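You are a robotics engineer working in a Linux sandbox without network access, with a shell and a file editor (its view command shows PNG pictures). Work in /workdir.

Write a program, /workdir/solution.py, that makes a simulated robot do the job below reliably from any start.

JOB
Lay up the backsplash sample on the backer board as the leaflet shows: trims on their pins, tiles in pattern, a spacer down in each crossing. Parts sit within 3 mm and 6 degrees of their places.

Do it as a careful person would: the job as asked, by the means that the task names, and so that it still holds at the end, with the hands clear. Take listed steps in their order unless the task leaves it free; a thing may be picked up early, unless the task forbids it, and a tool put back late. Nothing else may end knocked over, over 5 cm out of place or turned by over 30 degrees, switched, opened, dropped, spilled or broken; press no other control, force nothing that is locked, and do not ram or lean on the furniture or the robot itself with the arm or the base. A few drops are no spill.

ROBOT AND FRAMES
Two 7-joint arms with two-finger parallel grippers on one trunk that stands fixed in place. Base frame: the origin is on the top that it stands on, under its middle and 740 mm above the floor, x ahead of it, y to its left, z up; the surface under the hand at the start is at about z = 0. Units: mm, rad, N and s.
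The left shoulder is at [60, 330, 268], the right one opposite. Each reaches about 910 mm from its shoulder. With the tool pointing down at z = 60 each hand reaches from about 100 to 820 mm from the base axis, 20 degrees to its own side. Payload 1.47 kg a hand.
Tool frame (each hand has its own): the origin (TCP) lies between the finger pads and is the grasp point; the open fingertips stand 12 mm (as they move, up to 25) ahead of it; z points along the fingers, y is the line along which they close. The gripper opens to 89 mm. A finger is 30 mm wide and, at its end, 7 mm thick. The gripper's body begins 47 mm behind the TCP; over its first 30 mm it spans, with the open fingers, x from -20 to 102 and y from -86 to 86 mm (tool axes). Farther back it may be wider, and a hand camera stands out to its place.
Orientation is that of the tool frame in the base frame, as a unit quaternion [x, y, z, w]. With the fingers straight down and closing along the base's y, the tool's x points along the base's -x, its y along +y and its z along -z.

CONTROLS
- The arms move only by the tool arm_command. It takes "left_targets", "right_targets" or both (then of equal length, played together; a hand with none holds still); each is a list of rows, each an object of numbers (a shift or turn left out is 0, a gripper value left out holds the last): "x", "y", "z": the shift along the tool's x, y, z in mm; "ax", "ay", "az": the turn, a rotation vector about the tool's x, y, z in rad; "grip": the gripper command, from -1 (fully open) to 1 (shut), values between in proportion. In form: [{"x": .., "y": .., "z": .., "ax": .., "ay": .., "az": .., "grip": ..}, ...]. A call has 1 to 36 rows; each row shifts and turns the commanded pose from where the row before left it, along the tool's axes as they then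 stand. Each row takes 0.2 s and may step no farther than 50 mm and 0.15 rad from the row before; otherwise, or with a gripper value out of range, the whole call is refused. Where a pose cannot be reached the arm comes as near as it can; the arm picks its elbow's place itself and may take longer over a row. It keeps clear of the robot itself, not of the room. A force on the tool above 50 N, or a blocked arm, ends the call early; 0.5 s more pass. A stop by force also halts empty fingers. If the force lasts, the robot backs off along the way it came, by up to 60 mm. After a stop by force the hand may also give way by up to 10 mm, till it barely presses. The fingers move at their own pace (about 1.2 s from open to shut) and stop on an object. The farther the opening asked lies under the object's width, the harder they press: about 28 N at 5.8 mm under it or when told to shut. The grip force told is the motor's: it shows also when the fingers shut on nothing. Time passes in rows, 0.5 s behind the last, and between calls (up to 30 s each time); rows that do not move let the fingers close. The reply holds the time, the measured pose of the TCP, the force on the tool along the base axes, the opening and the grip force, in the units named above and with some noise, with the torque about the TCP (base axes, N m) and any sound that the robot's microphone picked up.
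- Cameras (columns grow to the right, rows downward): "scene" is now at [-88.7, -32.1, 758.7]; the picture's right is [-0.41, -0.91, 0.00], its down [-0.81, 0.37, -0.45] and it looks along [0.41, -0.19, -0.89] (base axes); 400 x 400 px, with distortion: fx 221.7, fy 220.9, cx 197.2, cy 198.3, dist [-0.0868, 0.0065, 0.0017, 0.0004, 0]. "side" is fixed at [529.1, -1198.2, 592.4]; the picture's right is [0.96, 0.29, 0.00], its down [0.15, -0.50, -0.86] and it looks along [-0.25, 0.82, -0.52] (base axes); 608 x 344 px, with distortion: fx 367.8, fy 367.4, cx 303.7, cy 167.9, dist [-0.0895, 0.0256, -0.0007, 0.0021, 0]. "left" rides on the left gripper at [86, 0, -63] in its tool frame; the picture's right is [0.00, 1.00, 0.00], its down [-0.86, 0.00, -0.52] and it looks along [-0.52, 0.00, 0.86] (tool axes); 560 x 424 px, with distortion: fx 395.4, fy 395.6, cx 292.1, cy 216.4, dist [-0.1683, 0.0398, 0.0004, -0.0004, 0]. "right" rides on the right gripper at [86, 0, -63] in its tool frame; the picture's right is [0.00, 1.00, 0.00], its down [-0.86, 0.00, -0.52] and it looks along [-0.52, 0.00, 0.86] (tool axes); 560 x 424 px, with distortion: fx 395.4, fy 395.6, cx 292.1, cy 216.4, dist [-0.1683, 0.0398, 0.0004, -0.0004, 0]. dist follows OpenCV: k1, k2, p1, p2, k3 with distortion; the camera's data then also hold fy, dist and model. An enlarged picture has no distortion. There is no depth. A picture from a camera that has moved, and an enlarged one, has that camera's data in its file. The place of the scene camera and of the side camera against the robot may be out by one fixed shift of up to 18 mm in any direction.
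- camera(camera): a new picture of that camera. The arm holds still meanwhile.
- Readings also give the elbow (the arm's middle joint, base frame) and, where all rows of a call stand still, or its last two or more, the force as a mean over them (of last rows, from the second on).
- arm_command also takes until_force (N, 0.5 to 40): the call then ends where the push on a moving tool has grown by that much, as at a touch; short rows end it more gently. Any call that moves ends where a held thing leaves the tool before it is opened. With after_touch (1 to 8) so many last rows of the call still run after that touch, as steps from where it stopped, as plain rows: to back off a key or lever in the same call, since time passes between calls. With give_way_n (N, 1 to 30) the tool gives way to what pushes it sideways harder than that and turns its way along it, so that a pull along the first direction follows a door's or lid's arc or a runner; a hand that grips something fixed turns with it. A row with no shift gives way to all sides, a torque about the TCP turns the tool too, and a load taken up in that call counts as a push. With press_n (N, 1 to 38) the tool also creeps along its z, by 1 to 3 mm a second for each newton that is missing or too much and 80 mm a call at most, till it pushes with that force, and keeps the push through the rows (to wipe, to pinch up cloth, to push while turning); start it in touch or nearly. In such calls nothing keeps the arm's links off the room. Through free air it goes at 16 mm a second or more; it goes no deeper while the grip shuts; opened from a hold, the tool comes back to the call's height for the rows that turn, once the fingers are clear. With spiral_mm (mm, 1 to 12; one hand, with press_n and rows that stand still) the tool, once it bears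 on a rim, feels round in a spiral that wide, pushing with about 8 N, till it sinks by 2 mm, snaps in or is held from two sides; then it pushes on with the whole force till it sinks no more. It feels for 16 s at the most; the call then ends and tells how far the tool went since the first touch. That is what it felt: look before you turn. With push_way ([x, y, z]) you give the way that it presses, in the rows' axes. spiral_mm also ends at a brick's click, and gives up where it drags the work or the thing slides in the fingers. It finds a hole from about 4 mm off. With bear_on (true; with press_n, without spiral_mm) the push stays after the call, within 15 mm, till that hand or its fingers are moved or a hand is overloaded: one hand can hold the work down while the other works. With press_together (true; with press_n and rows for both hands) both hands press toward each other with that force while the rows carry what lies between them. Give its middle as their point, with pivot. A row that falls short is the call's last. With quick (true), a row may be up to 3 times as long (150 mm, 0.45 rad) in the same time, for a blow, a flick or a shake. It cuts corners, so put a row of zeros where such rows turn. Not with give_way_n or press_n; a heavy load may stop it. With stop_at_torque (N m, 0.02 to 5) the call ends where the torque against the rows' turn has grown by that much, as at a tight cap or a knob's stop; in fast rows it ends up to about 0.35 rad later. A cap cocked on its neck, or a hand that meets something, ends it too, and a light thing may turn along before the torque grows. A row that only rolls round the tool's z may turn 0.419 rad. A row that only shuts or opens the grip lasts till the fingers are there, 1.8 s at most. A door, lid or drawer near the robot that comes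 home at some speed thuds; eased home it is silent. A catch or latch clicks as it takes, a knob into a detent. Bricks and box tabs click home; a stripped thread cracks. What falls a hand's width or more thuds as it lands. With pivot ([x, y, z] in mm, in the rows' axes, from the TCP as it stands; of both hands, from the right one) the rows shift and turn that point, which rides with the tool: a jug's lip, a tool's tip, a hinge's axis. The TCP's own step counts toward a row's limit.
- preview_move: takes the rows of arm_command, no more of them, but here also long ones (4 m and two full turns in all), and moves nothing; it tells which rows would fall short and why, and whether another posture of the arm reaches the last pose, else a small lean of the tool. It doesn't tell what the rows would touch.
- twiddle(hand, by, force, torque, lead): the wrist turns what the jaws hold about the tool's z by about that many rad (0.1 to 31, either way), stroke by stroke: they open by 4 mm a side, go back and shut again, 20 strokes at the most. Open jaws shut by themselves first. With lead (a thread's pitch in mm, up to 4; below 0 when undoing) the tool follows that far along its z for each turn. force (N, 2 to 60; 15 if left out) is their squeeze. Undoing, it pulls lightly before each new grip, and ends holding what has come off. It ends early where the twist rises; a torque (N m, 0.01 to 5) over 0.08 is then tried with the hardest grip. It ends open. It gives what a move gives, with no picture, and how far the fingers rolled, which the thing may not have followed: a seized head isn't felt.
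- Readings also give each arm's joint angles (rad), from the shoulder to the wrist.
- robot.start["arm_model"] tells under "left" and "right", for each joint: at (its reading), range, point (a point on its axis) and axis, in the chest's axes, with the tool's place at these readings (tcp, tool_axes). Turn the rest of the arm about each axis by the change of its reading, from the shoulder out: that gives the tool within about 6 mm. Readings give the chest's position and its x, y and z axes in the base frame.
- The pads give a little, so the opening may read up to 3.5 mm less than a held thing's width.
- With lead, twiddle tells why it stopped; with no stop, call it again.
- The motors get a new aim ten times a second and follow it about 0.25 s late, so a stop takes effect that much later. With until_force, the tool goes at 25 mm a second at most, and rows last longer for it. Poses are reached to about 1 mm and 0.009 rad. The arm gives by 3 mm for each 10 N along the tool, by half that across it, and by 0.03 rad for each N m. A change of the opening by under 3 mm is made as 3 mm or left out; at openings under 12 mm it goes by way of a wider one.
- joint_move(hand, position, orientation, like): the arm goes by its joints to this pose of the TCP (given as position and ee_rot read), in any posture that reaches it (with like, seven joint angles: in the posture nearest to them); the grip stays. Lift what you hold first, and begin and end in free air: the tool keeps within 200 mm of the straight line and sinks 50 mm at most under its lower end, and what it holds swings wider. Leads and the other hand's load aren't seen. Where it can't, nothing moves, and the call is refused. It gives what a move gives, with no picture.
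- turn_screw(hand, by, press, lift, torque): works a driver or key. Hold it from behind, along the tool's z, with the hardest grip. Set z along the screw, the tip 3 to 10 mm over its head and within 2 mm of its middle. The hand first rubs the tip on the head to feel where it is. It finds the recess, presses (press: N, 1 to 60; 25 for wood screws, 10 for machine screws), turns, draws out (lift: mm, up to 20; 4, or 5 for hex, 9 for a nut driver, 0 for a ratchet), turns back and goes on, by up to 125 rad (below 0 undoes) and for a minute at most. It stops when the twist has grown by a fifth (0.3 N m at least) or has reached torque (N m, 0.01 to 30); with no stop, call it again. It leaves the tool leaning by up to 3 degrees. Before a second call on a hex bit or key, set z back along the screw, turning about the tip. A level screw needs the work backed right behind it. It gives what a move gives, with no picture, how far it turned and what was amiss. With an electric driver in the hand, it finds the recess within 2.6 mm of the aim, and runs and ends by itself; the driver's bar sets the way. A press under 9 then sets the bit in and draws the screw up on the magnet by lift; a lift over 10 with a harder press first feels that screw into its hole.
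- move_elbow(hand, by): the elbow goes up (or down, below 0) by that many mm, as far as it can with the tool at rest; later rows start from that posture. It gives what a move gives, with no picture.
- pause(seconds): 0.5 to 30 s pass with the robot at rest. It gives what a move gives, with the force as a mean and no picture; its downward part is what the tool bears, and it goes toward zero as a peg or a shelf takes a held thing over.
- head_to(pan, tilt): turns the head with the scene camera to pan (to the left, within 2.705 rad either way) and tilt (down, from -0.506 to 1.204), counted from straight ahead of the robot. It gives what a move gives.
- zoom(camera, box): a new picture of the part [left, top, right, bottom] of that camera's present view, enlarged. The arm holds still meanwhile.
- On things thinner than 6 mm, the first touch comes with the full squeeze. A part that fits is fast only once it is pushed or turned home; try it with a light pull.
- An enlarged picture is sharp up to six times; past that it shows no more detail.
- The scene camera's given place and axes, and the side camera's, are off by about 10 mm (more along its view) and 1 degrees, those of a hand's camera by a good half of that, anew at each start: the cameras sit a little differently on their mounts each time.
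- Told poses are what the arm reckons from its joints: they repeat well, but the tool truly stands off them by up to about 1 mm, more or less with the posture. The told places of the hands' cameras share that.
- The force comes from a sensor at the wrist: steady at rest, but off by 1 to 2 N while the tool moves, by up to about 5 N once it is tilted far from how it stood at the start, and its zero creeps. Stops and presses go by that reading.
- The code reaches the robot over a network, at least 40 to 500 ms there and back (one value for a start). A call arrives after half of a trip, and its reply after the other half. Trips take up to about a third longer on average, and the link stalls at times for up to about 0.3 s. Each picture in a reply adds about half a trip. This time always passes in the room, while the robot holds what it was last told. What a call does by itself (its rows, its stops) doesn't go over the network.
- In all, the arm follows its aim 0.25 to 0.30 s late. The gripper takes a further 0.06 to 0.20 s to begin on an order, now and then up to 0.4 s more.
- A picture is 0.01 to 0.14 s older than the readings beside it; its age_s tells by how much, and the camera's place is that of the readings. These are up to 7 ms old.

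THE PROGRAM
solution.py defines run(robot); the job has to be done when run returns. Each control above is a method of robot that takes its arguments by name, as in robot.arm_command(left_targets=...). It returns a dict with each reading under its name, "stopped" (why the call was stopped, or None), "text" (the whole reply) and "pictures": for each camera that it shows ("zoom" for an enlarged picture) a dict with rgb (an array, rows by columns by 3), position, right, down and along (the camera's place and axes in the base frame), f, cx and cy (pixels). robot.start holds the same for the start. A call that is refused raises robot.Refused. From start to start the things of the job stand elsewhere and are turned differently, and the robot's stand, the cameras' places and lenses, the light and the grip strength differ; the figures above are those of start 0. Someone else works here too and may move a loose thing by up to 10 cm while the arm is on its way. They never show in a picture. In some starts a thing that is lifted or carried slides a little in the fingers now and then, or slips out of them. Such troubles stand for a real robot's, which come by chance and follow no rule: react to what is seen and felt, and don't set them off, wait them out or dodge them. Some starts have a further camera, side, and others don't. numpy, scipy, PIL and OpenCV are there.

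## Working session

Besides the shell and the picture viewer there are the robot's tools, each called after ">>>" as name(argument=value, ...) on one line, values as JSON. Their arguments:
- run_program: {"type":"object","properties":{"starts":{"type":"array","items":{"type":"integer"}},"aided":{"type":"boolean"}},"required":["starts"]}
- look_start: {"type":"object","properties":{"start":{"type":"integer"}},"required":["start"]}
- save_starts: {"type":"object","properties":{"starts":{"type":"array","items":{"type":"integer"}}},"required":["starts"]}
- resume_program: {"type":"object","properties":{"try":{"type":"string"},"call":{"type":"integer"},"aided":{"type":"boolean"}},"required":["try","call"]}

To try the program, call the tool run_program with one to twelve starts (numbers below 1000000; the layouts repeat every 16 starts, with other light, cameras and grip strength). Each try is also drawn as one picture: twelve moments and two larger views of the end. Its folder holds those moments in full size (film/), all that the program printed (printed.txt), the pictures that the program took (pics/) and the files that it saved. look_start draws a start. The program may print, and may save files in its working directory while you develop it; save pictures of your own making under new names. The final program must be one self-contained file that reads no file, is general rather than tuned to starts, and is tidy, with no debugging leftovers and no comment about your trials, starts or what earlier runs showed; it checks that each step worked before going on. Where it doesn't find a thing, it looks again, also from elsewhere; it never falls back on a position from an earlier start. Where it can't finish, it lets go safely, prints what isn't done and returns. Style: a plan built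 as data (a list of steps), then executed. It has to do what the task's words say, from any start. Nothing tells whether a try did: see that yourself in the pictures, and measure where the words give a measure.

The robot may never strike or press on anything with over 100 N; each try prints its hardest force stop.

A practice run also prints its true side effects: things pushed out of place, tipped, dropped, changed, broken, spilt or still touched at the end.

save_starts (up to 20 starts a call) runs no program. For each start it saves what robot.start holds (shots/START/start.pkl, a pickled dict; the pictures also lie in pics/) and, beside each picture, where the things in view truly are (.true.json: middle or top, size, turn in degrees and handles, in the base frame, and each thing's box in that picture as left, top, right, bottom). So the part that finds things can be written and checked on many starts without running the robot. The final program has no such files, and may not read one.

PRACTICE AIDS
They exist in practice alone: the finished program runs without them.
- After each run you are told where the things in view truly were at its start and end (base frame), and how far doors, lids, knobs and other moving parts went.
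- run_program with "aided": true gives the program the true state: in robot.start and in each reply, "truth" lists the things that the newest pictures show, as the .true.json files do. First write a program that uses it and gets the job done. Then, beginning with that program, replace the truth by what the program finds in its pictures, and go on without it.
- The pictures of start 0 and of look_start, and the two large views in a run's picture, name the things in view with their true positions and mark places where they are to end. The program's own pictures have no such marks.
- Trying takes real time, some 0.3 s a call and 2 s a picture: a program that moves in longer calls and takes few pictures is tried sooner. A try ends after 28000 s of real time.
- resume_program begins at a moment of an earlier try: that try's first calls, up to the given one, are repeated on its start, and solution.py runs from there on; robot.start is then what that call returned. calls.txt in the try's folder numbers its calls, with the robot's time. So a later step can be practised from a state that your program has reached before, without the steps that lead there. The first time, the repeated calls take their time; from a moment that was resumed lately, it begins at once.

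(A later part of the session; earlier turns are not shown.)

```bash
cd /workdir && cat src/p3*.py src/p4*.py
```

```text
# -------------------------------------------------------------------------------------- vision

def spread(x, y, z, roll, pitch, yaw):
    """How far a guessed pose may be out, in mm and degrees."""
    return np.array([x, y, z, *np.radians([roll, pitch, yaw])])


def settle(errors, spreads, scale):
    """Robust least squares for changes that are expected to be within spreads of zero."""
    change = np.zeros(len(spreads))
    steps = np.eye(len(spreads)) * 1e-3
    for _ in range(4):
        now = errors(change * spreads)
        slope = np.array([errors((change + step) * spreads) - now for step in steps]).T * 1e3
        move = np.zeros(len(spreads))
        for _ in range(4):
            weighted = slope.T / (1 + ((now + slope @ move) / scale) ** 2) ** 2
            move = -np.linalg.solve(weighted @ slope + np.eye(len(spreads)), weighted @ now + change)
        change += move
        if np.abs(slope @ move).max(initial=0) < 0.5:
            break
    return change * spreads


def strongest(profiles, is_line, offsets, expected, reaches, least):
    """Where each profile falls (or, for a line, peaks) most within reach; not a number if nowhere."""
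    response = np.where(is_line[:, None], -gaussian_filter1d(profiles, 2.2, order=2) * 20,
                        -gaussian_filter1d(profiles, 2.0, order=1) * 7)
    before, peak, after = response[:, :-2], response[:, 1:-1], response[:, 2:]
    distance = np.abs(offsets[1:-1] - np.reshape(expected, (-1, 1))) / reaches[:, None]
    merit = np.minimum(peak, 1.2) * (1 - 0.4 * distance)
    merit *= (peak > least) & (peak >= before) & (peak > after) & (distance <= 1)
    best = np.arange(len(merit)), merit.argmax(axis=1)
    bend = np.minimum(before[best] - 2 * peak[best] + after[best], -1e-9)
    return np.where(merit[best] > 0, offsets[1:-1][best[1]] + 0.25 * (before[best] - after[best]) / bend, np.nan)


@dataclass
class Match:
    """The marks of a sketch that were found in a picture."""
    points: np.ndarray
    pixels: np.ndarray
    normals: np.ndarray
    in_view: int


@dataclass
class Fit:
    at: np.ndarray
    match: Match
    hits: int
    pinning: int                # the hits that would tell of a shift in the way that shows least

    @property
    def support(self):
        return self.hits / max(self.match.in_view, 1)

    @property
    def merit(self):
        return 2 * self.hits - self.match.in_view


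class Picture:
    """A hand camera's picture, with what is needed to measure in it."""

    def __init__(self, shot, arm):
        self.arm = arm
        self.rgb = shot["rgb"]
        self.told = frame_of(shot["position"], [shot["right"], shot["down"], shot["along"]])
        self.focal = np.array([shot["f"], shot.get("fy", shot["f"])])
        self.centre = np.array([shot["cx"], shot["cy"]])
        self.lens = shot.get("dist", np.zeros(5))
        self.tool = arm.tool
        self.fingers = [finger.at(arm.tool) for finger in finger_shapes(arm.opening)]
        self.logs = np.log(self.rgb.astype(np.float32) + 3)

    @property
    def camera(self):
        return self.told @ self.arm.mount

    @property
    def eye(self):
        return self.camera[:3, 3]

    def pixels(self, points, camera=None):
        local = apply(inverse(self.camera if camera is None else camera), points)
        depth = np.maximum(local[..., 2], 1e-3)
        x, y = np.clip(local[..., 0] / depth, -1.3, 1.3), np.clip(local[..., 1] / depth, -1.3, 1.3)
        k1, k2, p1, p2, k3 = self.lens
        r2 = x * x + y * y
        gain = 1 + r2 * (k1 + r2 * (k2 + r2 * k3))
        bent = [x * gain + 2 * p1 * x * y + p2 * (r2 + 2 * x * x),
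                y * gain + 2 * p2 * x * y + p1 * (r2 + 2 * y * y)]
        return np.stack(bent, axis=-1) * self.focal + self.centre

    def shows(self, points, solids=()):
        pixels, eye = self.pixels(points), self.eye
        shown = ((pixels > 4) & (pixels < np.array(self.rgb.shape[1::-1]) - 5)).all(axis=-1)
        for solid in (*self.fingers, *solids):
            shown[shown] = ~solid.hides(eye, points[shown])
        return shown

    def sample(self, pixels):
        pixels = pixels.astype(np.float32)
        return cv2.remap(self.logs, pixels[..., 0], pixels[..., 1], cv2.INTER_LINEAR,
                         borderMode=cv2.BORDER_REPLICATE)

    def tones(self, points):
        """The logarithms of the colours at the points, counted from the board's grey."""
        return self.sample(self.pixels(points)[None])[0] - self.arm.grey

    def match(self, model, at, reach, solids):
        """Look for the model's visible marks within reach of where they are expected."""
        marks, eye = placed_sketch(at, model.sketch), self.eye
        facing = np.einsum("nfk,nk->nf", marks[:, 2:4], eye - marks[:, 0]) > 0
        keep = facing[:, 0] != facing[:, 1]
        keep[keep] = self.shows(marks[keep, 0], solids)
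        for body in model.bodies:
            keep[keep] = ~body.at(at).hides(eye, marks[keep, 0])
        if not keep.any():
            return Match(np.zeros((0, 3)), np.zeros((0, 2)), np.zeros((0, 2)), 0)
        points, ways, first, second, tints = marks[keep].transpose(1, 0, 2)
        is_line = norm(first + second) < 1e-6
        outward = unit(np.cross(ways, points - eye))
        outward *= np.where(((first + second) * outward).sum(axis=1) < 0, -1, 1)[:, None]
        pixels = self.pixels(points)
        along = unit(self.pixels(points + 0.1 * ways) - pixels)
        normals = along[:, ::-1] * (-1, 1)
        per_mm = ((self.pixels(points + 0.1 * outward) - pixels) * normals).sum(axis=1) * 10
        normals *= np.sign(per_mm)[:, None]
        reaches = np.clip(reach * np.abs(per_mm), 1.5, 40)
        offsets = np.arange(-np.ceil(reaches.max()) - 4, np.ceil(reaches.max()) + 4.1, 0.5)
        across = pixels[:, None] + normals[:, None] * offsets[:, None]
        slide = along[:, None] * np.where(is_line, 1.6, 0.5)[:, None, None]
        colours = np.mean([self.sample(across + k * slide) for k in range(-2, 3)], axis=0)
        # Edges are picked in the logarithms, which do not mind the light, and placed in plain colours,
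        # where blur favours neither side.
        rough = strongest(np.einsum("nsk,nk->ns", colours, tints), is_line, offsets, 0, reaches, 0.28)
        rows = np.flatnonzero(np.isfinite(rough))
        middle = colours[rows, np.searchsorted(offsets, rough[rows])]
        plain = np.einsum("nsk,nk->ns", np.exp(colours[rows] - middle[:, None]), tints[rows])
        fine = strongest(plain, is_line[rows], offsets, rough[rows], np.full(len(rows), 2.0), 0.1)
        found = pixels[rows] + normals[rows] * np.where(np.isfinite(fine), fine, rough[rows])[:, None]
        return Match(model.sketch[keep, 0][rows], found, normals[rows], len(points))

    def errors(self, match, at, camera=None):
        return ((self.pixels(apply(at, match.points), camera) - match.pixels) * match.normals).sum(axis=1)

    def fit(self, model, guess, spreads, reach, solids=(), pivot=None):
        """The pose near the guess at which the model agrees best with the picture.

        The spreads hold in the axes of the pivot, which is the thing's own frame if left out.
        """
        pivot = guess if pivot is None else pivot
        rest = inverse(pivot) @ guess
        per_mm = self.focal[0] / norm(guess[:3, 3] - self.eye)
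        at = guess
        for width in (reach, reach / 2, reach / 4, 1.0):
            match = self.match(model, at, max(width, 1.0), solids)
            change = settle(lambda c: self.errors(match, pivot @ twist(c) @ rest),
                            spreads, max(1.2, width * per_mm))
            at = pivot @ twist(change) @ rest
        hit, *shifted = [np.abs(self.errors(match, at @ shift)) < max(1.4, 0.5 * per_mm)
                         for shift in (pose(), pose(x=3), pose(y=3))]
        return Fit(at, match, hit.sum(), min((hit & ~still).sum() for still in shifted))


def has_hue(tones, hue):
    (least_red, most_red), (least_yellow, most_yellow) = hue
    red, yellow = tones[..., 0] - tones[..., 1], tones[..., 1] - tones[..., 2]
    return (red > least_red) & (red < most_red) & (yellow > least_yellow) & (yellow < most_yellow)


class TopView:
    """A picture as seen from straight above, on the plane z, in cells of the given size."""

    def __init__(self, picture, z, cell, solids):
        eye, way = picture.eye, picture.camera[:3, 2]
        half = 1.15 * (eye[2] - z)
        middle = eye + way * (z - eye[2]) / way[2]
        steps = np.arange(-half, half, cell)
        self.cell = cell
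        self.points = middle + np.stack(np.meshgrid(steps, steps, [0.0], indexing="ij"), axis=-1)[:, :, 0]
        self.valid = picture.shows(self.points, solids)
        self.tones = cv2.GaussianBlur(picture.sample(picture.pixels(self.points)), (0, 0), 0.8)
        self.tones -= picture.arm.grey

    def scan(self, probes, tint, seeds, yaws, least):
        """Poses, best first, at which the tint falls between the probes' points, with their scores."""
        margin = int(norm(probes).max() / self.cell) + 2
        values = np.pad(np.where(self.valid, self.tones @ tint, np.nan), margin, constant_values=np.nan)
        stride, values = values.shape[1], values.ravel().astype(np.float32)
        cells = np.argwhere(seeds)
        cells = cells[cells.sum(axis=1) % 2 == 0]
        if not len(cells):
            return []
        starts = ((cells + margin) @ (stride, 1))[:, None]
        scores = []
        for yaw in yaws:
            offsets = np.rint(probes @ pose(yaw=yaw)[:2, :2].T / self.cell).astype(int) @ (stride, 1)
            fall = np.clip(values[starts + offsets[:, 0]] - values[starts + offsets[:, 1]], 0, 1)
            scores.append(np.where(np.isnan(fall), 0.15, fall).mean(axis=1))
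        best_yaw, scores = np.argmax(scores, axis=0), np.max(scores, axis=0)
        points, found = self.points[cells[:, 0], cells[:, 1]], []
        while scores.max() > least:
            best = scores.argmax()
            at = pose(*points[best, :2], 0, yaws[best_yaw[best]])
            found.append((at, scores[best]))
            scores[(np.abs(apply(inverse(at), points)[:, :2]) < np.abs(probes).max(axis=(0, 1))).all(axis=1)] = 0
        return found

    def guesses(self, kind):
        """Rough poses of the parts of a kind."""
        coloured = (has_hue(self.tones, kind.hue) & self.valid).astype(np.uint8)
        if kind.probes is not None:
            window = round(30 / self.cell)
            seeds = cv2.blur(coloured.astype(np.float32), (window, window)) > 0.3
            yaws = np.arange(0, PI, 3.6 / kind.body.half[0])
            return [at for at, _ in self.scan(kind.probes, kind.tint, seeds, yaws, 0.52)]
        count, labels = cv2.connectedComponents(coloured)
        blobs = [self.points[labels == label] for label in range(1, count)]
        return [pose(*blob.mean(axis=0)[:2]) for blob in blobs if 180 < len(blob) * self.cell ** 2 < 2200]


# ---------------------------------------------------------------------------------------- arms

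WIDEST = 88.9
FINGER_THICKNESS = 7.7
FINGER_WIDTH = 25.0                 # near its tip
WRIST_LENGTH = 247.0                # from the TCP back to the sixth joint
UPRIGHT_WRIST = 0.0
FLIPPED_WRISTS = (2.8, -2.8)        # angles of the fifth joint with which the hand gets close to its base
UPPER_ARM = (*((along, 0, 50) for along in range(0, 251, 50)), *((along, 75, 50) for along in (0, 55, 110)))
FOREARM = (*((back, 0, 52) for back in range(0, 351, 50)), (0, -52, 40), (50, -52, 36), (100, -35, 36))
HEAD_POST = (box(56, 38, 0, 125).at(pose(-30)), box(62, 35, 0, 860).at(pose(-70)))


def fingertip(opening):
    """How far the fingertips stand ahead of the TCP."""
    return np.interp(opening, (0, 15, 33, 50, 67, 89), (24.6, 25.6, 25.3, 23.5, 20, 13))


def finger_shapes(opening):
    """The two fingers in the tool's frame, a little larger than they are."""
    tip = fingertip(opening)
    layers = ((12, 10, tip + 1.5), (17, 17, tip - 14), (17, 32, -47))
    return [Solid(np.vstack([lattice((-x, x), side * (opening / 2 + np.array([-1.2, y])), (z,))
                             for x, y, z in layers])) for side in (-1, 1)]


def hand_balls(opening):
    """Balls (x, y, z, radius) in the tool's frame that fill the gripper and its camera."""
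    tip, y = fingertip(opening), opening / 2
    finger = [(x, y + 4, tip - 4, 4) for x in (-9, -3, 3, 9)]
    finger += [ball for x in (-7, 7) for ball in ((x, y + 7.5, tip - 16, 7), (x, y + 7, tip - 24, 9))]
    finger += [(0, y + 13, tip - 48, 19), (0, max(y + 18, 40), -62, 24), (0, 22, -105, 38)]
    body = [(86, 0, -68, 23), (84, 0, -80, 20), (55, 0, -90, 28), (-40, 0, -96, 24), (-40, 0, -114, 24),
            (0, -48, -172, 16), (0, 0, -150, 42), (0, 0, -195, 42), (0, 0, -247, 48)]
    return np.array([(x, side * y, z, r) for x, y, z, r in finger for side in (-1, 1)] + body)


class Arm:
    """One arm: its kinematics, its latest readings and its moves."""

    def __init__(self, robot, side):
        self.robot, self.side = robot, side
        model = robot.start["arm_model"][side]
        chest = frame_of(robot.start["chest position"], robot.start["chest axes"])
        self.zero, self.limits = np.array(model["at"]), np.array(model["range"])
        self.pivots = apply(chest, model["point"])
        self.axes = unit(np.array(model["axis"]) @ chest[:3, :3].T)
        self.tool_at_zero = chest @ frame_of(model["tcp"], model["tool_axes"])
        self.screws = np.zeros((7, 4, 4))
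        self.screws[:, :3, :3] = np.cross(np.eye(3), self.axes[:, None])
        self.screws[:, :3, 3] = np.cross(self.pivots, self.axes)
        self.base = self.pivots[0, :2]
        self.sense = np.sign(self.axes[0, 2])
        self.column = np.array([(*self.base, 30 + 40 * k, r) for k, r in enumerate((90, 90, 78, 76, 72, 64, 56))])
        self.column_shape = drum((70, -1), (66, 40), (62, 330)).at(pose(*self.base))
        self.mount = np.eye(4)                          # the camera's true place from its told one
        self.grey = np.log([118, 110, 98])              # the board as this camera shows it
        self.board = None                               # the board as this arm reckons it
        self.read(robot.start)
        self.aim = self.tool                            # the commanded pose, which rows go on from
        self.rest = self.angles                         # its posture while the other arm works
        self.trail = []                                 # postures that it came by, as a way back

    # Kinematics.

    def links(self, angles):
        turn = (np.asarray(angles) - self.zero)[..., None, None]
        frames = np.eye(4) + np.sin(turn) * self.screws + (1 - np.cos(turn)) * (self.screws @ self.screws)
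        for k in range(1, 7):
            frames[..., k, :, :] = frames[..., k - 1, :, :] @ frames[..., k, :, :]
        return frames

    def joint_places(self, frames):
        return np.einsum("...kij,kj->...ki", frames[..., :3, :3], self.pivots) + frames[..., :3, 3]

    def tool_at(self, angles):
        return self.links(angles)[..., 6, :, :] @ self.tool_at_zero

    def solve(self, goal, angles, still=()):
        """The nearest joint angles that reach the goal without moving the joints named in still."""
        angles = np.array(angles, float)
        for _ in range(30):
            frames = self.links(angles)
            tool = frames[6] @ self.tool_at_zero
            error = np.concatenate([(goal - tool)[:3, 3] / 300,
                                    cv2.Rodrigues(goal[:3, :3] @ tool[:3, :3].T)[0].ravel()])
            if norm(error) < 1e-3:
                return angles
            axes = np.einsum("kij,kj->ki", frames[:, :3, :3], self.axes)
            slope = np.hstack([np.cross(axes, tool[:3, 3] - self.joint_places(frames)) / 300, axes])
            slope[list(still)] = 0
            move = slope @ np.linalg.solve(slope.T @ slope + 1e-4 * np.eye(6), error)
            angles += move * min(1, 0.4 / np.abs(move).max())
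        return None

    def allows(self, angles):
        return angles is not None and (np.abs(angles - self.limits.mean(axis=1))
                                       < np.ptp(self.limits, axis=1) / 2 - 0.025).all()

    def polar(self, frame):
        x, y = frame[:2, 3] - self.base
        return np.hypot(x, y), np.arctan2(y, x)

    def polar_pose(self, radius, bearing, z, yaw):
        x, y = self.base + radius * np.array([np.cos(bearing), np.sin(bearing)])
        return pose(x, y, z, yaw) @ FINGERS_DOWN

    def posture(self, goal, wrist):
        """Joint angles for the goal with the elbow up and the fifth joint at the given angle."""
        bearing = self.polar(goal)[1]
        roll = wrap(self.sense * (bearing - heading(goal)) + wrist)
        bend = 1.2 if wrist == UPRIGHT_WRIST else -0.5
        angles = self.solve(goal, (self.sense * bearing, 0, 0, 2.0, wrist, bend, roll), still=(4,))
        if angles is not None:
            angles[6] = wrap(angles[6])
        return angles if self.allows(angles) else None

    def track(self, path, angles):
        """The postures that the arm goes through along a path, or None if it cannot."""
        postures = []
        for goal in path:
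            free = self.solve(goal, angles)
            angles = free if self.allows(free) else self.solve(goal, angles, still=(4,))
            if not self.allows(angles):
                return None
            postures.append(angles)
        return np.array(postures)

    def paths(self, start, end, angles):
        """Ways for the tool between two poses, swinging round the arm's base where they are long."""
        (r0, b0), (r1, b1) = self.polar(start), self.polar(end)
        roll = wrap(angles[6] + self.sense * (b1 - b0 - heading(end) + heading(start))) - angles[6]
        turn = b1 - b0 - self.sense * roll
        if apart(start, end) < 190 and abs(turn) < 0.8:
            yield between(start, end, 30, 0.14)
            return
        for middle in ((r0 + r1) / 2, r0, r1, 200, 450, 620):
            length = np.hypot(abs(r0 - middle) + abs(r1 - middle), max(r0, r1, middle) * (b1 - b0))
            shares = np.linspace(0, 1, int(max(length / 26, abs(turn) / 0.135)) + 2)[1:-1]
            radii = r0 * (1 - shares) ** 3 + 3 * middle * shares * (1 - shares) + r1 * shares ** 3
            yield [self.polar_pose(radius, b0 + (b1 - b0) * (3 - 2 * share) * share ** 2,
                                   start[2, 3] + (end - start)[2, 3] * share, heading(start) + turn * share)
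                   for radius, share in zip(radii, shares)] + [end]

    def link_balls(self, postures):
        """Balls (x, y, z, radius) along the upper arm and the forearm, with their one-sided brackets."""
        frames = self.links(postures)
        _, shoulder, _, elbow, _, wrist, _ = np.moveaxis(self.joint_places(frames), -2, 0)
        axes = self.sense * np.einsum("...kij,kj->k...i", frames[..., :3, :3], self.axes)
        balls = [(shoulder + along * axes[2] + aside * axes[1], radius) for along, aside, radius in UPPER_ARM]
        balls += [(elbow + aside * axes[3], 48) for aside in (-66, -20, 28)]
        balls += [(wrist - back * axes[4] + aside * axes[5], radius) for back, aside, radius in FOREARM]
        return np.stack([np.insert(centre, 3, radius, axis=-1) for centre, radius in balls], axis=-2)

    # Readings and moves.

    def read(self, reply):
        turn = Rotation.from_quat(reply[f"{self.side}_ee_rot"]).as_matrix()
        self.tool = frame_of(reply[f"{self.side}_position"], turn.T)
        self.angles = np.array(reply[f"{self.side}_joint angles"])
        self.opening = reply[f"{self.side}_width"]
        self.stopped = reply["stopped"]

    def rows(self, path):
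        steps = [untwist(inverse(a) @ b) for a, b in zip([self.aim, *path], path)]
        return [dict(zip(("x", "y", "z", "ax", "ay", "az"), map(float, step))) for step in steps]

    def follow(self, stops, step=42.0, opening=None, **options):
        """Move the tool straight from stop to stop.  Tells whether nothing stopped it."""
        path = [self.aim]
        for stop in stops:
            path += between(path[-1], stop, step, 0.145)
        for first in range(1, len(path), 36):
            part = path[first:first + 36]
            rows = self.rows(part)
            if opening is not None:
                rows[0]["grip"] = self.grip_value(opening)
            self.read(self.robot.arm_command(**{f"{self.side}_targets": rows}, **options))
            if self.stopped:
                self.take_up_aim([self.aim, *part])
                return False
            self.aim = part[-1]
        return True

    def take_up_aim(self, path):
        """After a stop, the commanded pose lies on the path as far as the tool got."""
        dense = [goal for a, b in zip(path, path[1:]) for goal in between(a, b, 0.5, 0.005)]
        gaps = [norm(untwist(inverse(goal) @ self.tool) * (1, 1, 1, 100, 100, 100)) for goal in dense]
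        self.aim = dense[np.argmin(gaps)] if min(gaps) < 2.5 else self.tool

    def go(self, *stops, **options):
        """Move the tool through free air, and see that it arrives."""
        goal = stops[-1]
        for way in (stops, [goal]):
            if self.follow(way, **options) and not alike(goal, self.tool, 3, 1.7):      # it may still be on its way
                self.read(self.robot.pause(seconds=1))
            if self.stopped:
                break
            if alike(goal, self.tool, 3, 1.7):
                return
            self.aim = self.tool
            if not alike(goal, self.tool, 15, 6):
                break
        raise Setback(f"the {self.side} hand did not get where it was sent")

    def gets_along(self, stops, **options):
        try:
            self.go(*stops, **options)
        except Setback:
            return False
        return True

    def go_exactly(self, goal):
        """Go to the goal, and make up for it if the tool comes to rest beside it."""
        self.go(goal)
        off = self.tool[:2, 3] - goal[:2, 3]
        if norm(off) > 0.6:
            self.aim = pose(*off * 0.7) @ self.aim
            self.go(goal)

    def feel_down(self, by, force, slowly=3):
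        """Lower the tool, the last bit slowly, till it meets something.  Tells how far short of by it stopped."""
        goal = raised(self.aim, -by)
        path = between(self.aim, raised(goal, min(slowly, by - 0.5)), 3.5, 1)
        self.follow(path + between(path[-1], goal, 1.51, 1), step=3.6, until_force=force)
        return self.tool[2, 3] - goal[2, 3]

    @staticmethod
    def grip_value(opening):
        return float(np.clip(1 - 2 * opening / WIDEST, -1, 1))

    def set_opening(self, opening):
        self.read(self.robot.arm_command(**{f"{self.side}_targets": [{"grip": self.grip_value(opening)}]}))

    def reaches(self, legs):
        """Ask the robot whether it can take the tool along the legs of a route."""
        path, ends = sum(legs, []), np.cumsum([len(leg) for leg in legs]) - 1
        picks = np.union1d(ends, np.linspace(0, ends[-1], 37 - len(legs)).round().astype(int))
        reply = self.robot.preview_move(**{f"{self.side}_targets": self.rows([path[k] for k in picks])})
        return "fall short" not in reply["text"]

    def swing(self, angles, goal):
        """Go by the joints to the goal, in the given posture.  Tells whether that worked."""
        turn = Rotation.from_matrix(goal[:3, :3]).as_quat()
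        try:
            self.read(self.robot.joint_move(hand=self.side, position=goal[:3, 3].tolist(),
                                            orientation=turn.tolist(), like=np.asarray(angles).tolist()))
        except self.robot.Refused:
            return False
        arrived = not self.stopped and norm((self.tool - goal)[:3, 3]) < 3
        self.aim = goal if arrived else self.tool
        return arrived and np.abs(self.angles - angles).max() < 0.5

    def picture(self):
        return Picture(self.robot.camera(camera=self.side)["pictures"][self.side], self)
```

```bash
cd /workdir && cat src/p5*.py
```

```text
# ------------------------------------------------------------------------------ motion planning

TALLEST = 290.0             # nothing on the bench stands higher
SAFE_HEIGHT = 350.0         # of the TCP
LOOK_HEIGHT = 100.0
CARRY_HEIGHT = 45.0         # of a carried part's underside
RELEASE = 4.0               # the fingers open by this much to let a part go
LOOK, GRASP, LIFT, CARRY, HOVER, SEAT = range(6)        # the stops of a route that moves a part


def carried_along(frames, balls):
    """Where balls that ride with a frame are for each of its poses."""
    centres = np.einsum("...ij,bj->...bi", frames[..., :3, :3], balls[:, :3]) + frames[..., None, :3, 3]
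    return np.concatenate([centres, np.broadcast_to(balls[:, 3:], (*centres.shape[:-1], 1))], axis=-1)


def gap(moving, fixed):
    """The least gap between two sets of balls, for each pose of the moving set."""
    return (norm(moving[:, :, None, :3] - fixed[:, :3]) - moving[..., 3:] - fixed[:, 3]).min(axis=(1, 2))


@dataclass
class Route:
    """One of the ways to do a manoeuvre: tool poses to pass, and what the hand does on them."""
    stops: list
    opening: float
    cost: float = 0.0
    arm: Arm = None             # None leaves the choice free
    part: Part = None           # the part that the fingers may touch
    hold: np.ndarray = None     # the tool in the part's frame, if the part is carried
    turn: float = 0.0           # which of the part's like turns it is set down in
    legs: list = field(default_factory=list)

    def balls(self, stop):
        """The hand and its load on the way to a stop."""
        if self.hold is None or stop <= LIFT:
            return hand_balls(self.opening)
        if stop == SEAT:
            return hand_balls(self.part.kind.width + RELEASE)
        half = self.part.kind.body.half
        spans = [np.linspace(-h + 7, h - 7, int(h / 8) + 1) for h in half[:2]]
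        centres = apply(inverse(self.hold), lattice(*spans, (10,)))
        return np.vstack([hand_balls(self.part.kind.width), np.c_[centres, np.full(len(centres), 10)]])


class Mover:
    """Moves one arm at a time clear of the bench's things, with the other one parked."""

    def __init__(self, robot):
        self.arms = [Arm(robot, side) for side in ("left", "right")]
        self.active = None
        self.tall = list(HEAD_POST)
        self.worktop = None         # the area known to hold nothing but the board and the parts

    def low_things(self, but=None):
        return []

    def add_to_worktop(self, points):
        known = [] if self.worktop is None else self.worktop.points[self.worktop.vertices]
        self.worktop = ConvexHull([*known, *points[:, :2]])

    def off_worktop(self, points):
        """How far the points lie outside the worktop; below zero inside it."""
        if self.worktop is None:
            return np.full(points.shape[:-1], np.inf)
        return (points[..., :2] @ self.worktop.equations[:, :2].T + self.worktop.equations[:, 2]).max(axis=-1)

    def other(self, arm):
        return self.arms[1 - self.arms.index(arm)]

    def hand_slack(self, hand, spare):
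        """The room that the hand's balls have left at each pose: to tall things, and to low ones."""
        centres, radii = hand[..., :3], hand[..., 3]
        tall = [(solid.distance(centres) - radii).min(axis=1) - 6 for solid in self.tall]
        tall += [gap(hand, arm.column) for arm in self.arms]
        low = [centres[..., 2] - np.clip(2.2 * (self.off_worktop(centres) - 60), 0.5, TALLEST)]
        if (centres[..., 2] - radii).min() < 50:
            low += [solid.distance(centres) for solid in self.low_things(spare)]
        return np.min(tall, axis=0), (np.min(low, axis=0) - radii).min(axis=1)

    def slack(self, arm, postures, balls, spare=None):
        """The room that the whole arm has left in each posture, with the other arm at its rest."""
        hand, links = carried_along(arm.tool_at(postures), balls), arm.link_balls(postures)
        tall, low = self.hand_slack(hand, spare)
        room = [solid.distance(links[..., :3]) - 10 for solid in self.tall]
        room.append(links[..., 2] - np.clip(110 + self.off_worktop(links), 45, 110))
        other = self.other(arm)
        resting = np.vstack([other.link_balls(other.rest),
                             carried_along(other.tool_at(other.rest), hand_balls(WIDEST))])
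        return np.min([tall, (np.min(room, axis=0) - links[..., 3]).min(axis=1),
                       gap(links, resting) - 20, gap(hand, resting) - 20], axis=0), low

    def swings_clear(self, arm, start, end, margin):
        """Whether a move by the joints is free, with the margin away from its ends."""
        postures = np.linspace(start, end, int(np.abs(end - start).max() / 0.05) + 2)
        tall, low = self.slack(arm, postures, hand_balls(arm.opening))
        places = arm.tool_at(postures)[:, :3, 3]
        from_ends = np.minimum(norm(places - places[0]), norm(places - places[-1]))
        needed = margin * np.minimum(from_ends / 100, 1) + min(tall[0], low[0], 0) - 0.1
        sunk = min(places[0, 2], places[-1, 2]) - places[:, 2].min()
        return (np.minimum(tall, low) >= needed).all() and sunk < 45

    @staticmethod
    def postures_round(arm, posture, sideways):
        """Postures above a given one and, if so wished, beside it."""
        tool = arm.tool_at(posture)
        radius, bearing = arm.polar(tool)
        radii = np.unique([radius, *np.clip([radius - 100, radius + 130], 300, 530)])
        places = [(r, bearing, z) for z in (SAFE_HEIGHT + 20, 300, 210, 130) if z > tool[2, 3] for r in radii]
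        places += [(r, bearing + aside / r, tool[2, 3] + 20) for r in radii for aside in (-150, -60, 60, 150) if sideways]
        ways = [arm.solve(arm.polar_pose(*place, heading(tool)), posture, still=(4,)) for place in places]
        ways += [arm.posture(arm.polar_pose(r, bearing, SAFE_HEIGHT + 25, yaw), UPRIGHT_WRIST)
                 for r, yaw in ((np.clip(radius, 300, 530), heading(tool)), (330, bearing))]
        return [way for way in ways if arm.allows(way)]

    @staticmethod
    def postures_between(arm, start, end):
        """Postures on the direct way by the joints, with the hand lifted where that way dips."""
        ways = [arm.solve(at_height(arm.tool_at(way), SAFE_HEIGHT + 40), way) for way in np.linspace(start, end, 6)]
        return [way for way in ways if arm.allows(way)]

    def chain(self, arm, end):
        """The shortest list of postures by which the arm can swing to the end, or None."""
        for margin, sideways in ((25, False), (6, False), (6, True)):
            chains, unreached = [[arm.angles]], None
            for chain in chains:
                if self.swings_clear(arm, chain[-1], end, margin):
                    return [*chain, end]
                if unreached is None:
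                    unreached = [way for each in (arm.angles, end) for way in self.postures_round(arm, each, sideways)]
                    if sideways:
                        unreached += arm.trail[-8:] + self.postures_between(arm, arm.angles, end)
                free = [self.swings_clear(arm, chain[-1], way, margin) for way in unreached]
                chains += [[*chain, way] for way in itertools.compress(unreached, free)]
                unreached = [way for way, reached in zip(unreached, free) if not reached]
        return None

    def travel(self, arm, angles, goal):
        """Take the empty hand to the goal by the joints.  Tells whether that worked."""
        chain = self.chain(arm, angles)
        if chain is None:
            return False
        arm.trail += chain
        postures = []
        for start, end in zip(chain, chain[1:]):
            postures += list(np.linspace(start, end, int(abs(end[0] - start[0]) / 1.3) + 2)[1:])
        return all(arm.swing(posture, arm.tool_at(posture)) for posture in postures[:-1]) and arm.swing(angles, goal)

    def withdraw(self, arm, height=LOOK_HEIGHT):
        if arm.aim[2, 3] < height - 5:
            arm.gets_along([at_height(arm.aim, height)])

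    def park(self, arm):
        self.withdraw(arm)
        for bearing in np.sign(arm.base[1]) * np.radians((95, 75, 115)):
            goal = arm.polar_pose(400, bearing, SAFE_HEIGHT + 50, bearing)
            if self.travel(arm, arm.posture(goal, UPRIGHT_WRIST), goal):
                arm.rest = arm.angles
                return True
        return False

    def trace(self, arm, angles, route, from_here):
        """Go through a route in thought.  Gives its legs as lists of poses, or None."""
        legs = []
        for stop, (start, end) in enumerate(zip([arm.aim, *route.stops], route.stops)):
            if stop == 0 and not from_here:
                paths = [[end]]
            else:
                paths = arm.paths(start, end, angles)
            for path in paths:
                postures = arm.track(path, angles)
                if postures is not None and np.min(self.slack(arm, postures, route.balls(stop), route.part)) >= 0:
                    break
            else:
                return None
            legs.append(path)
            angles = postures[-1]
        return legs

    def candidates(self, routes):
        """Routes with an arm and a wrist (None: as it stands), the most comfortable first."""
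        ranked = []
        for route in routes:
            wrists = [stop @ pose(z=-WRIST_LENGTH) for stop in route.stops]
            farthest = 728 + 100 * max(tilt(stop) for stop in route.stops)
            for arm in [route.arm] if route.arm else self.arms:
                radii, bearings = np.transpose([arm.polar(wrist) for wrist in wrists])
                if radii.min() < 110 or radii.max() > farthest or np.abs(bearings).max() > 2.9:
                    continue
                cost = route.cost + 2 * (arm is not self.active) + max(radii.max() - 640, 0) / 50
                cramped = max(260 - radii.min(), 0) / 25
                first = route.stops[0]
                if (arm is self.active and apart(first, arm.aim) < 130 and abs((first - arm.aim)[2, 3]) < 130
                        and abs(wrap(heading(first) - heading(arm.aim))) < 0.8):
                    ranked.append((cost - 1.5 + min(cramped, 1), route, arm, None))
                if radii.min() > 195:
                    twisted = np.abs(wrap(bearings - [heading(stop) for stop in route.stops])).max()
                    ranked.append((cost + cramped + max(twisted - 2.4, 0), route, arm, UPRIGHT_WRIST))
                if radii.max() < 570 and first[2, 3] < 260:
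                    ranked += [(cost + 4, route, arm, wrist) for wrist in FLIPPED_WRISTS]
        return [entry[1:] for entry in sorted(ranked, key=lambda entry: entry[0])]

    def ways(self, routes):
        """The routes that can be done, each with its arm and first posture, best first."""
        fitting = {}
        for route, arm, wrist in self.candidates(routes):
            if id(route) not in fitting:
                fitting[id(route)] = all(
                    np.min(self.hand_slack(carried_along(stop[None], route.balls(k)), route.part)) >= 0
                    for k, stop in enumerate(route.stops))
            if not fitting[id(route)]:
                continue
            angles = arm.angles if wrist is None else arm.posture(route.stops[0], wrist)
            legs = angles is not None and self.trace(arm, angles, route, wrist is None)
            if legs:
                yield replace(route, arm=arm, legs=legs), None if wrist is None else angles

    def possible(self, routes):
        return next(self.ways(routes), None) is not None

    def enter(self, routes):
        """Bring a hand to the first stop of the best route.  Gives that route, or None."""
        for route, angles in itertools.islice(self.ways(routes), 8):
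            arm = route.arm
            if self.active not in (None, arm) and not self.park(self.active):
                raise Setback("an arm cannot be parked")
            self.active = arm
            if angles is None:
                arm.trail.append(arm.angles)
                arrived = arm.gets_along(route.legs[0], opening=route.opening)
            else:
                self.withdraw(arm, min(LOOK_HEIGHT, route.stops[0][2, 3]))
                if abs(arm.opening - route.opening) > 4:
                    arm.set_opening(route.opening)
                arrived = self.travel(arm, angles, route.stops[0])
            if arrived and abs(arm.opening - route.opening) > 4:
                arm.set_opening(route.opening)
            if arrived and (len(route.legs) == 1 or arm.reaches(route.legs[1:])):
                return route
        return None
```

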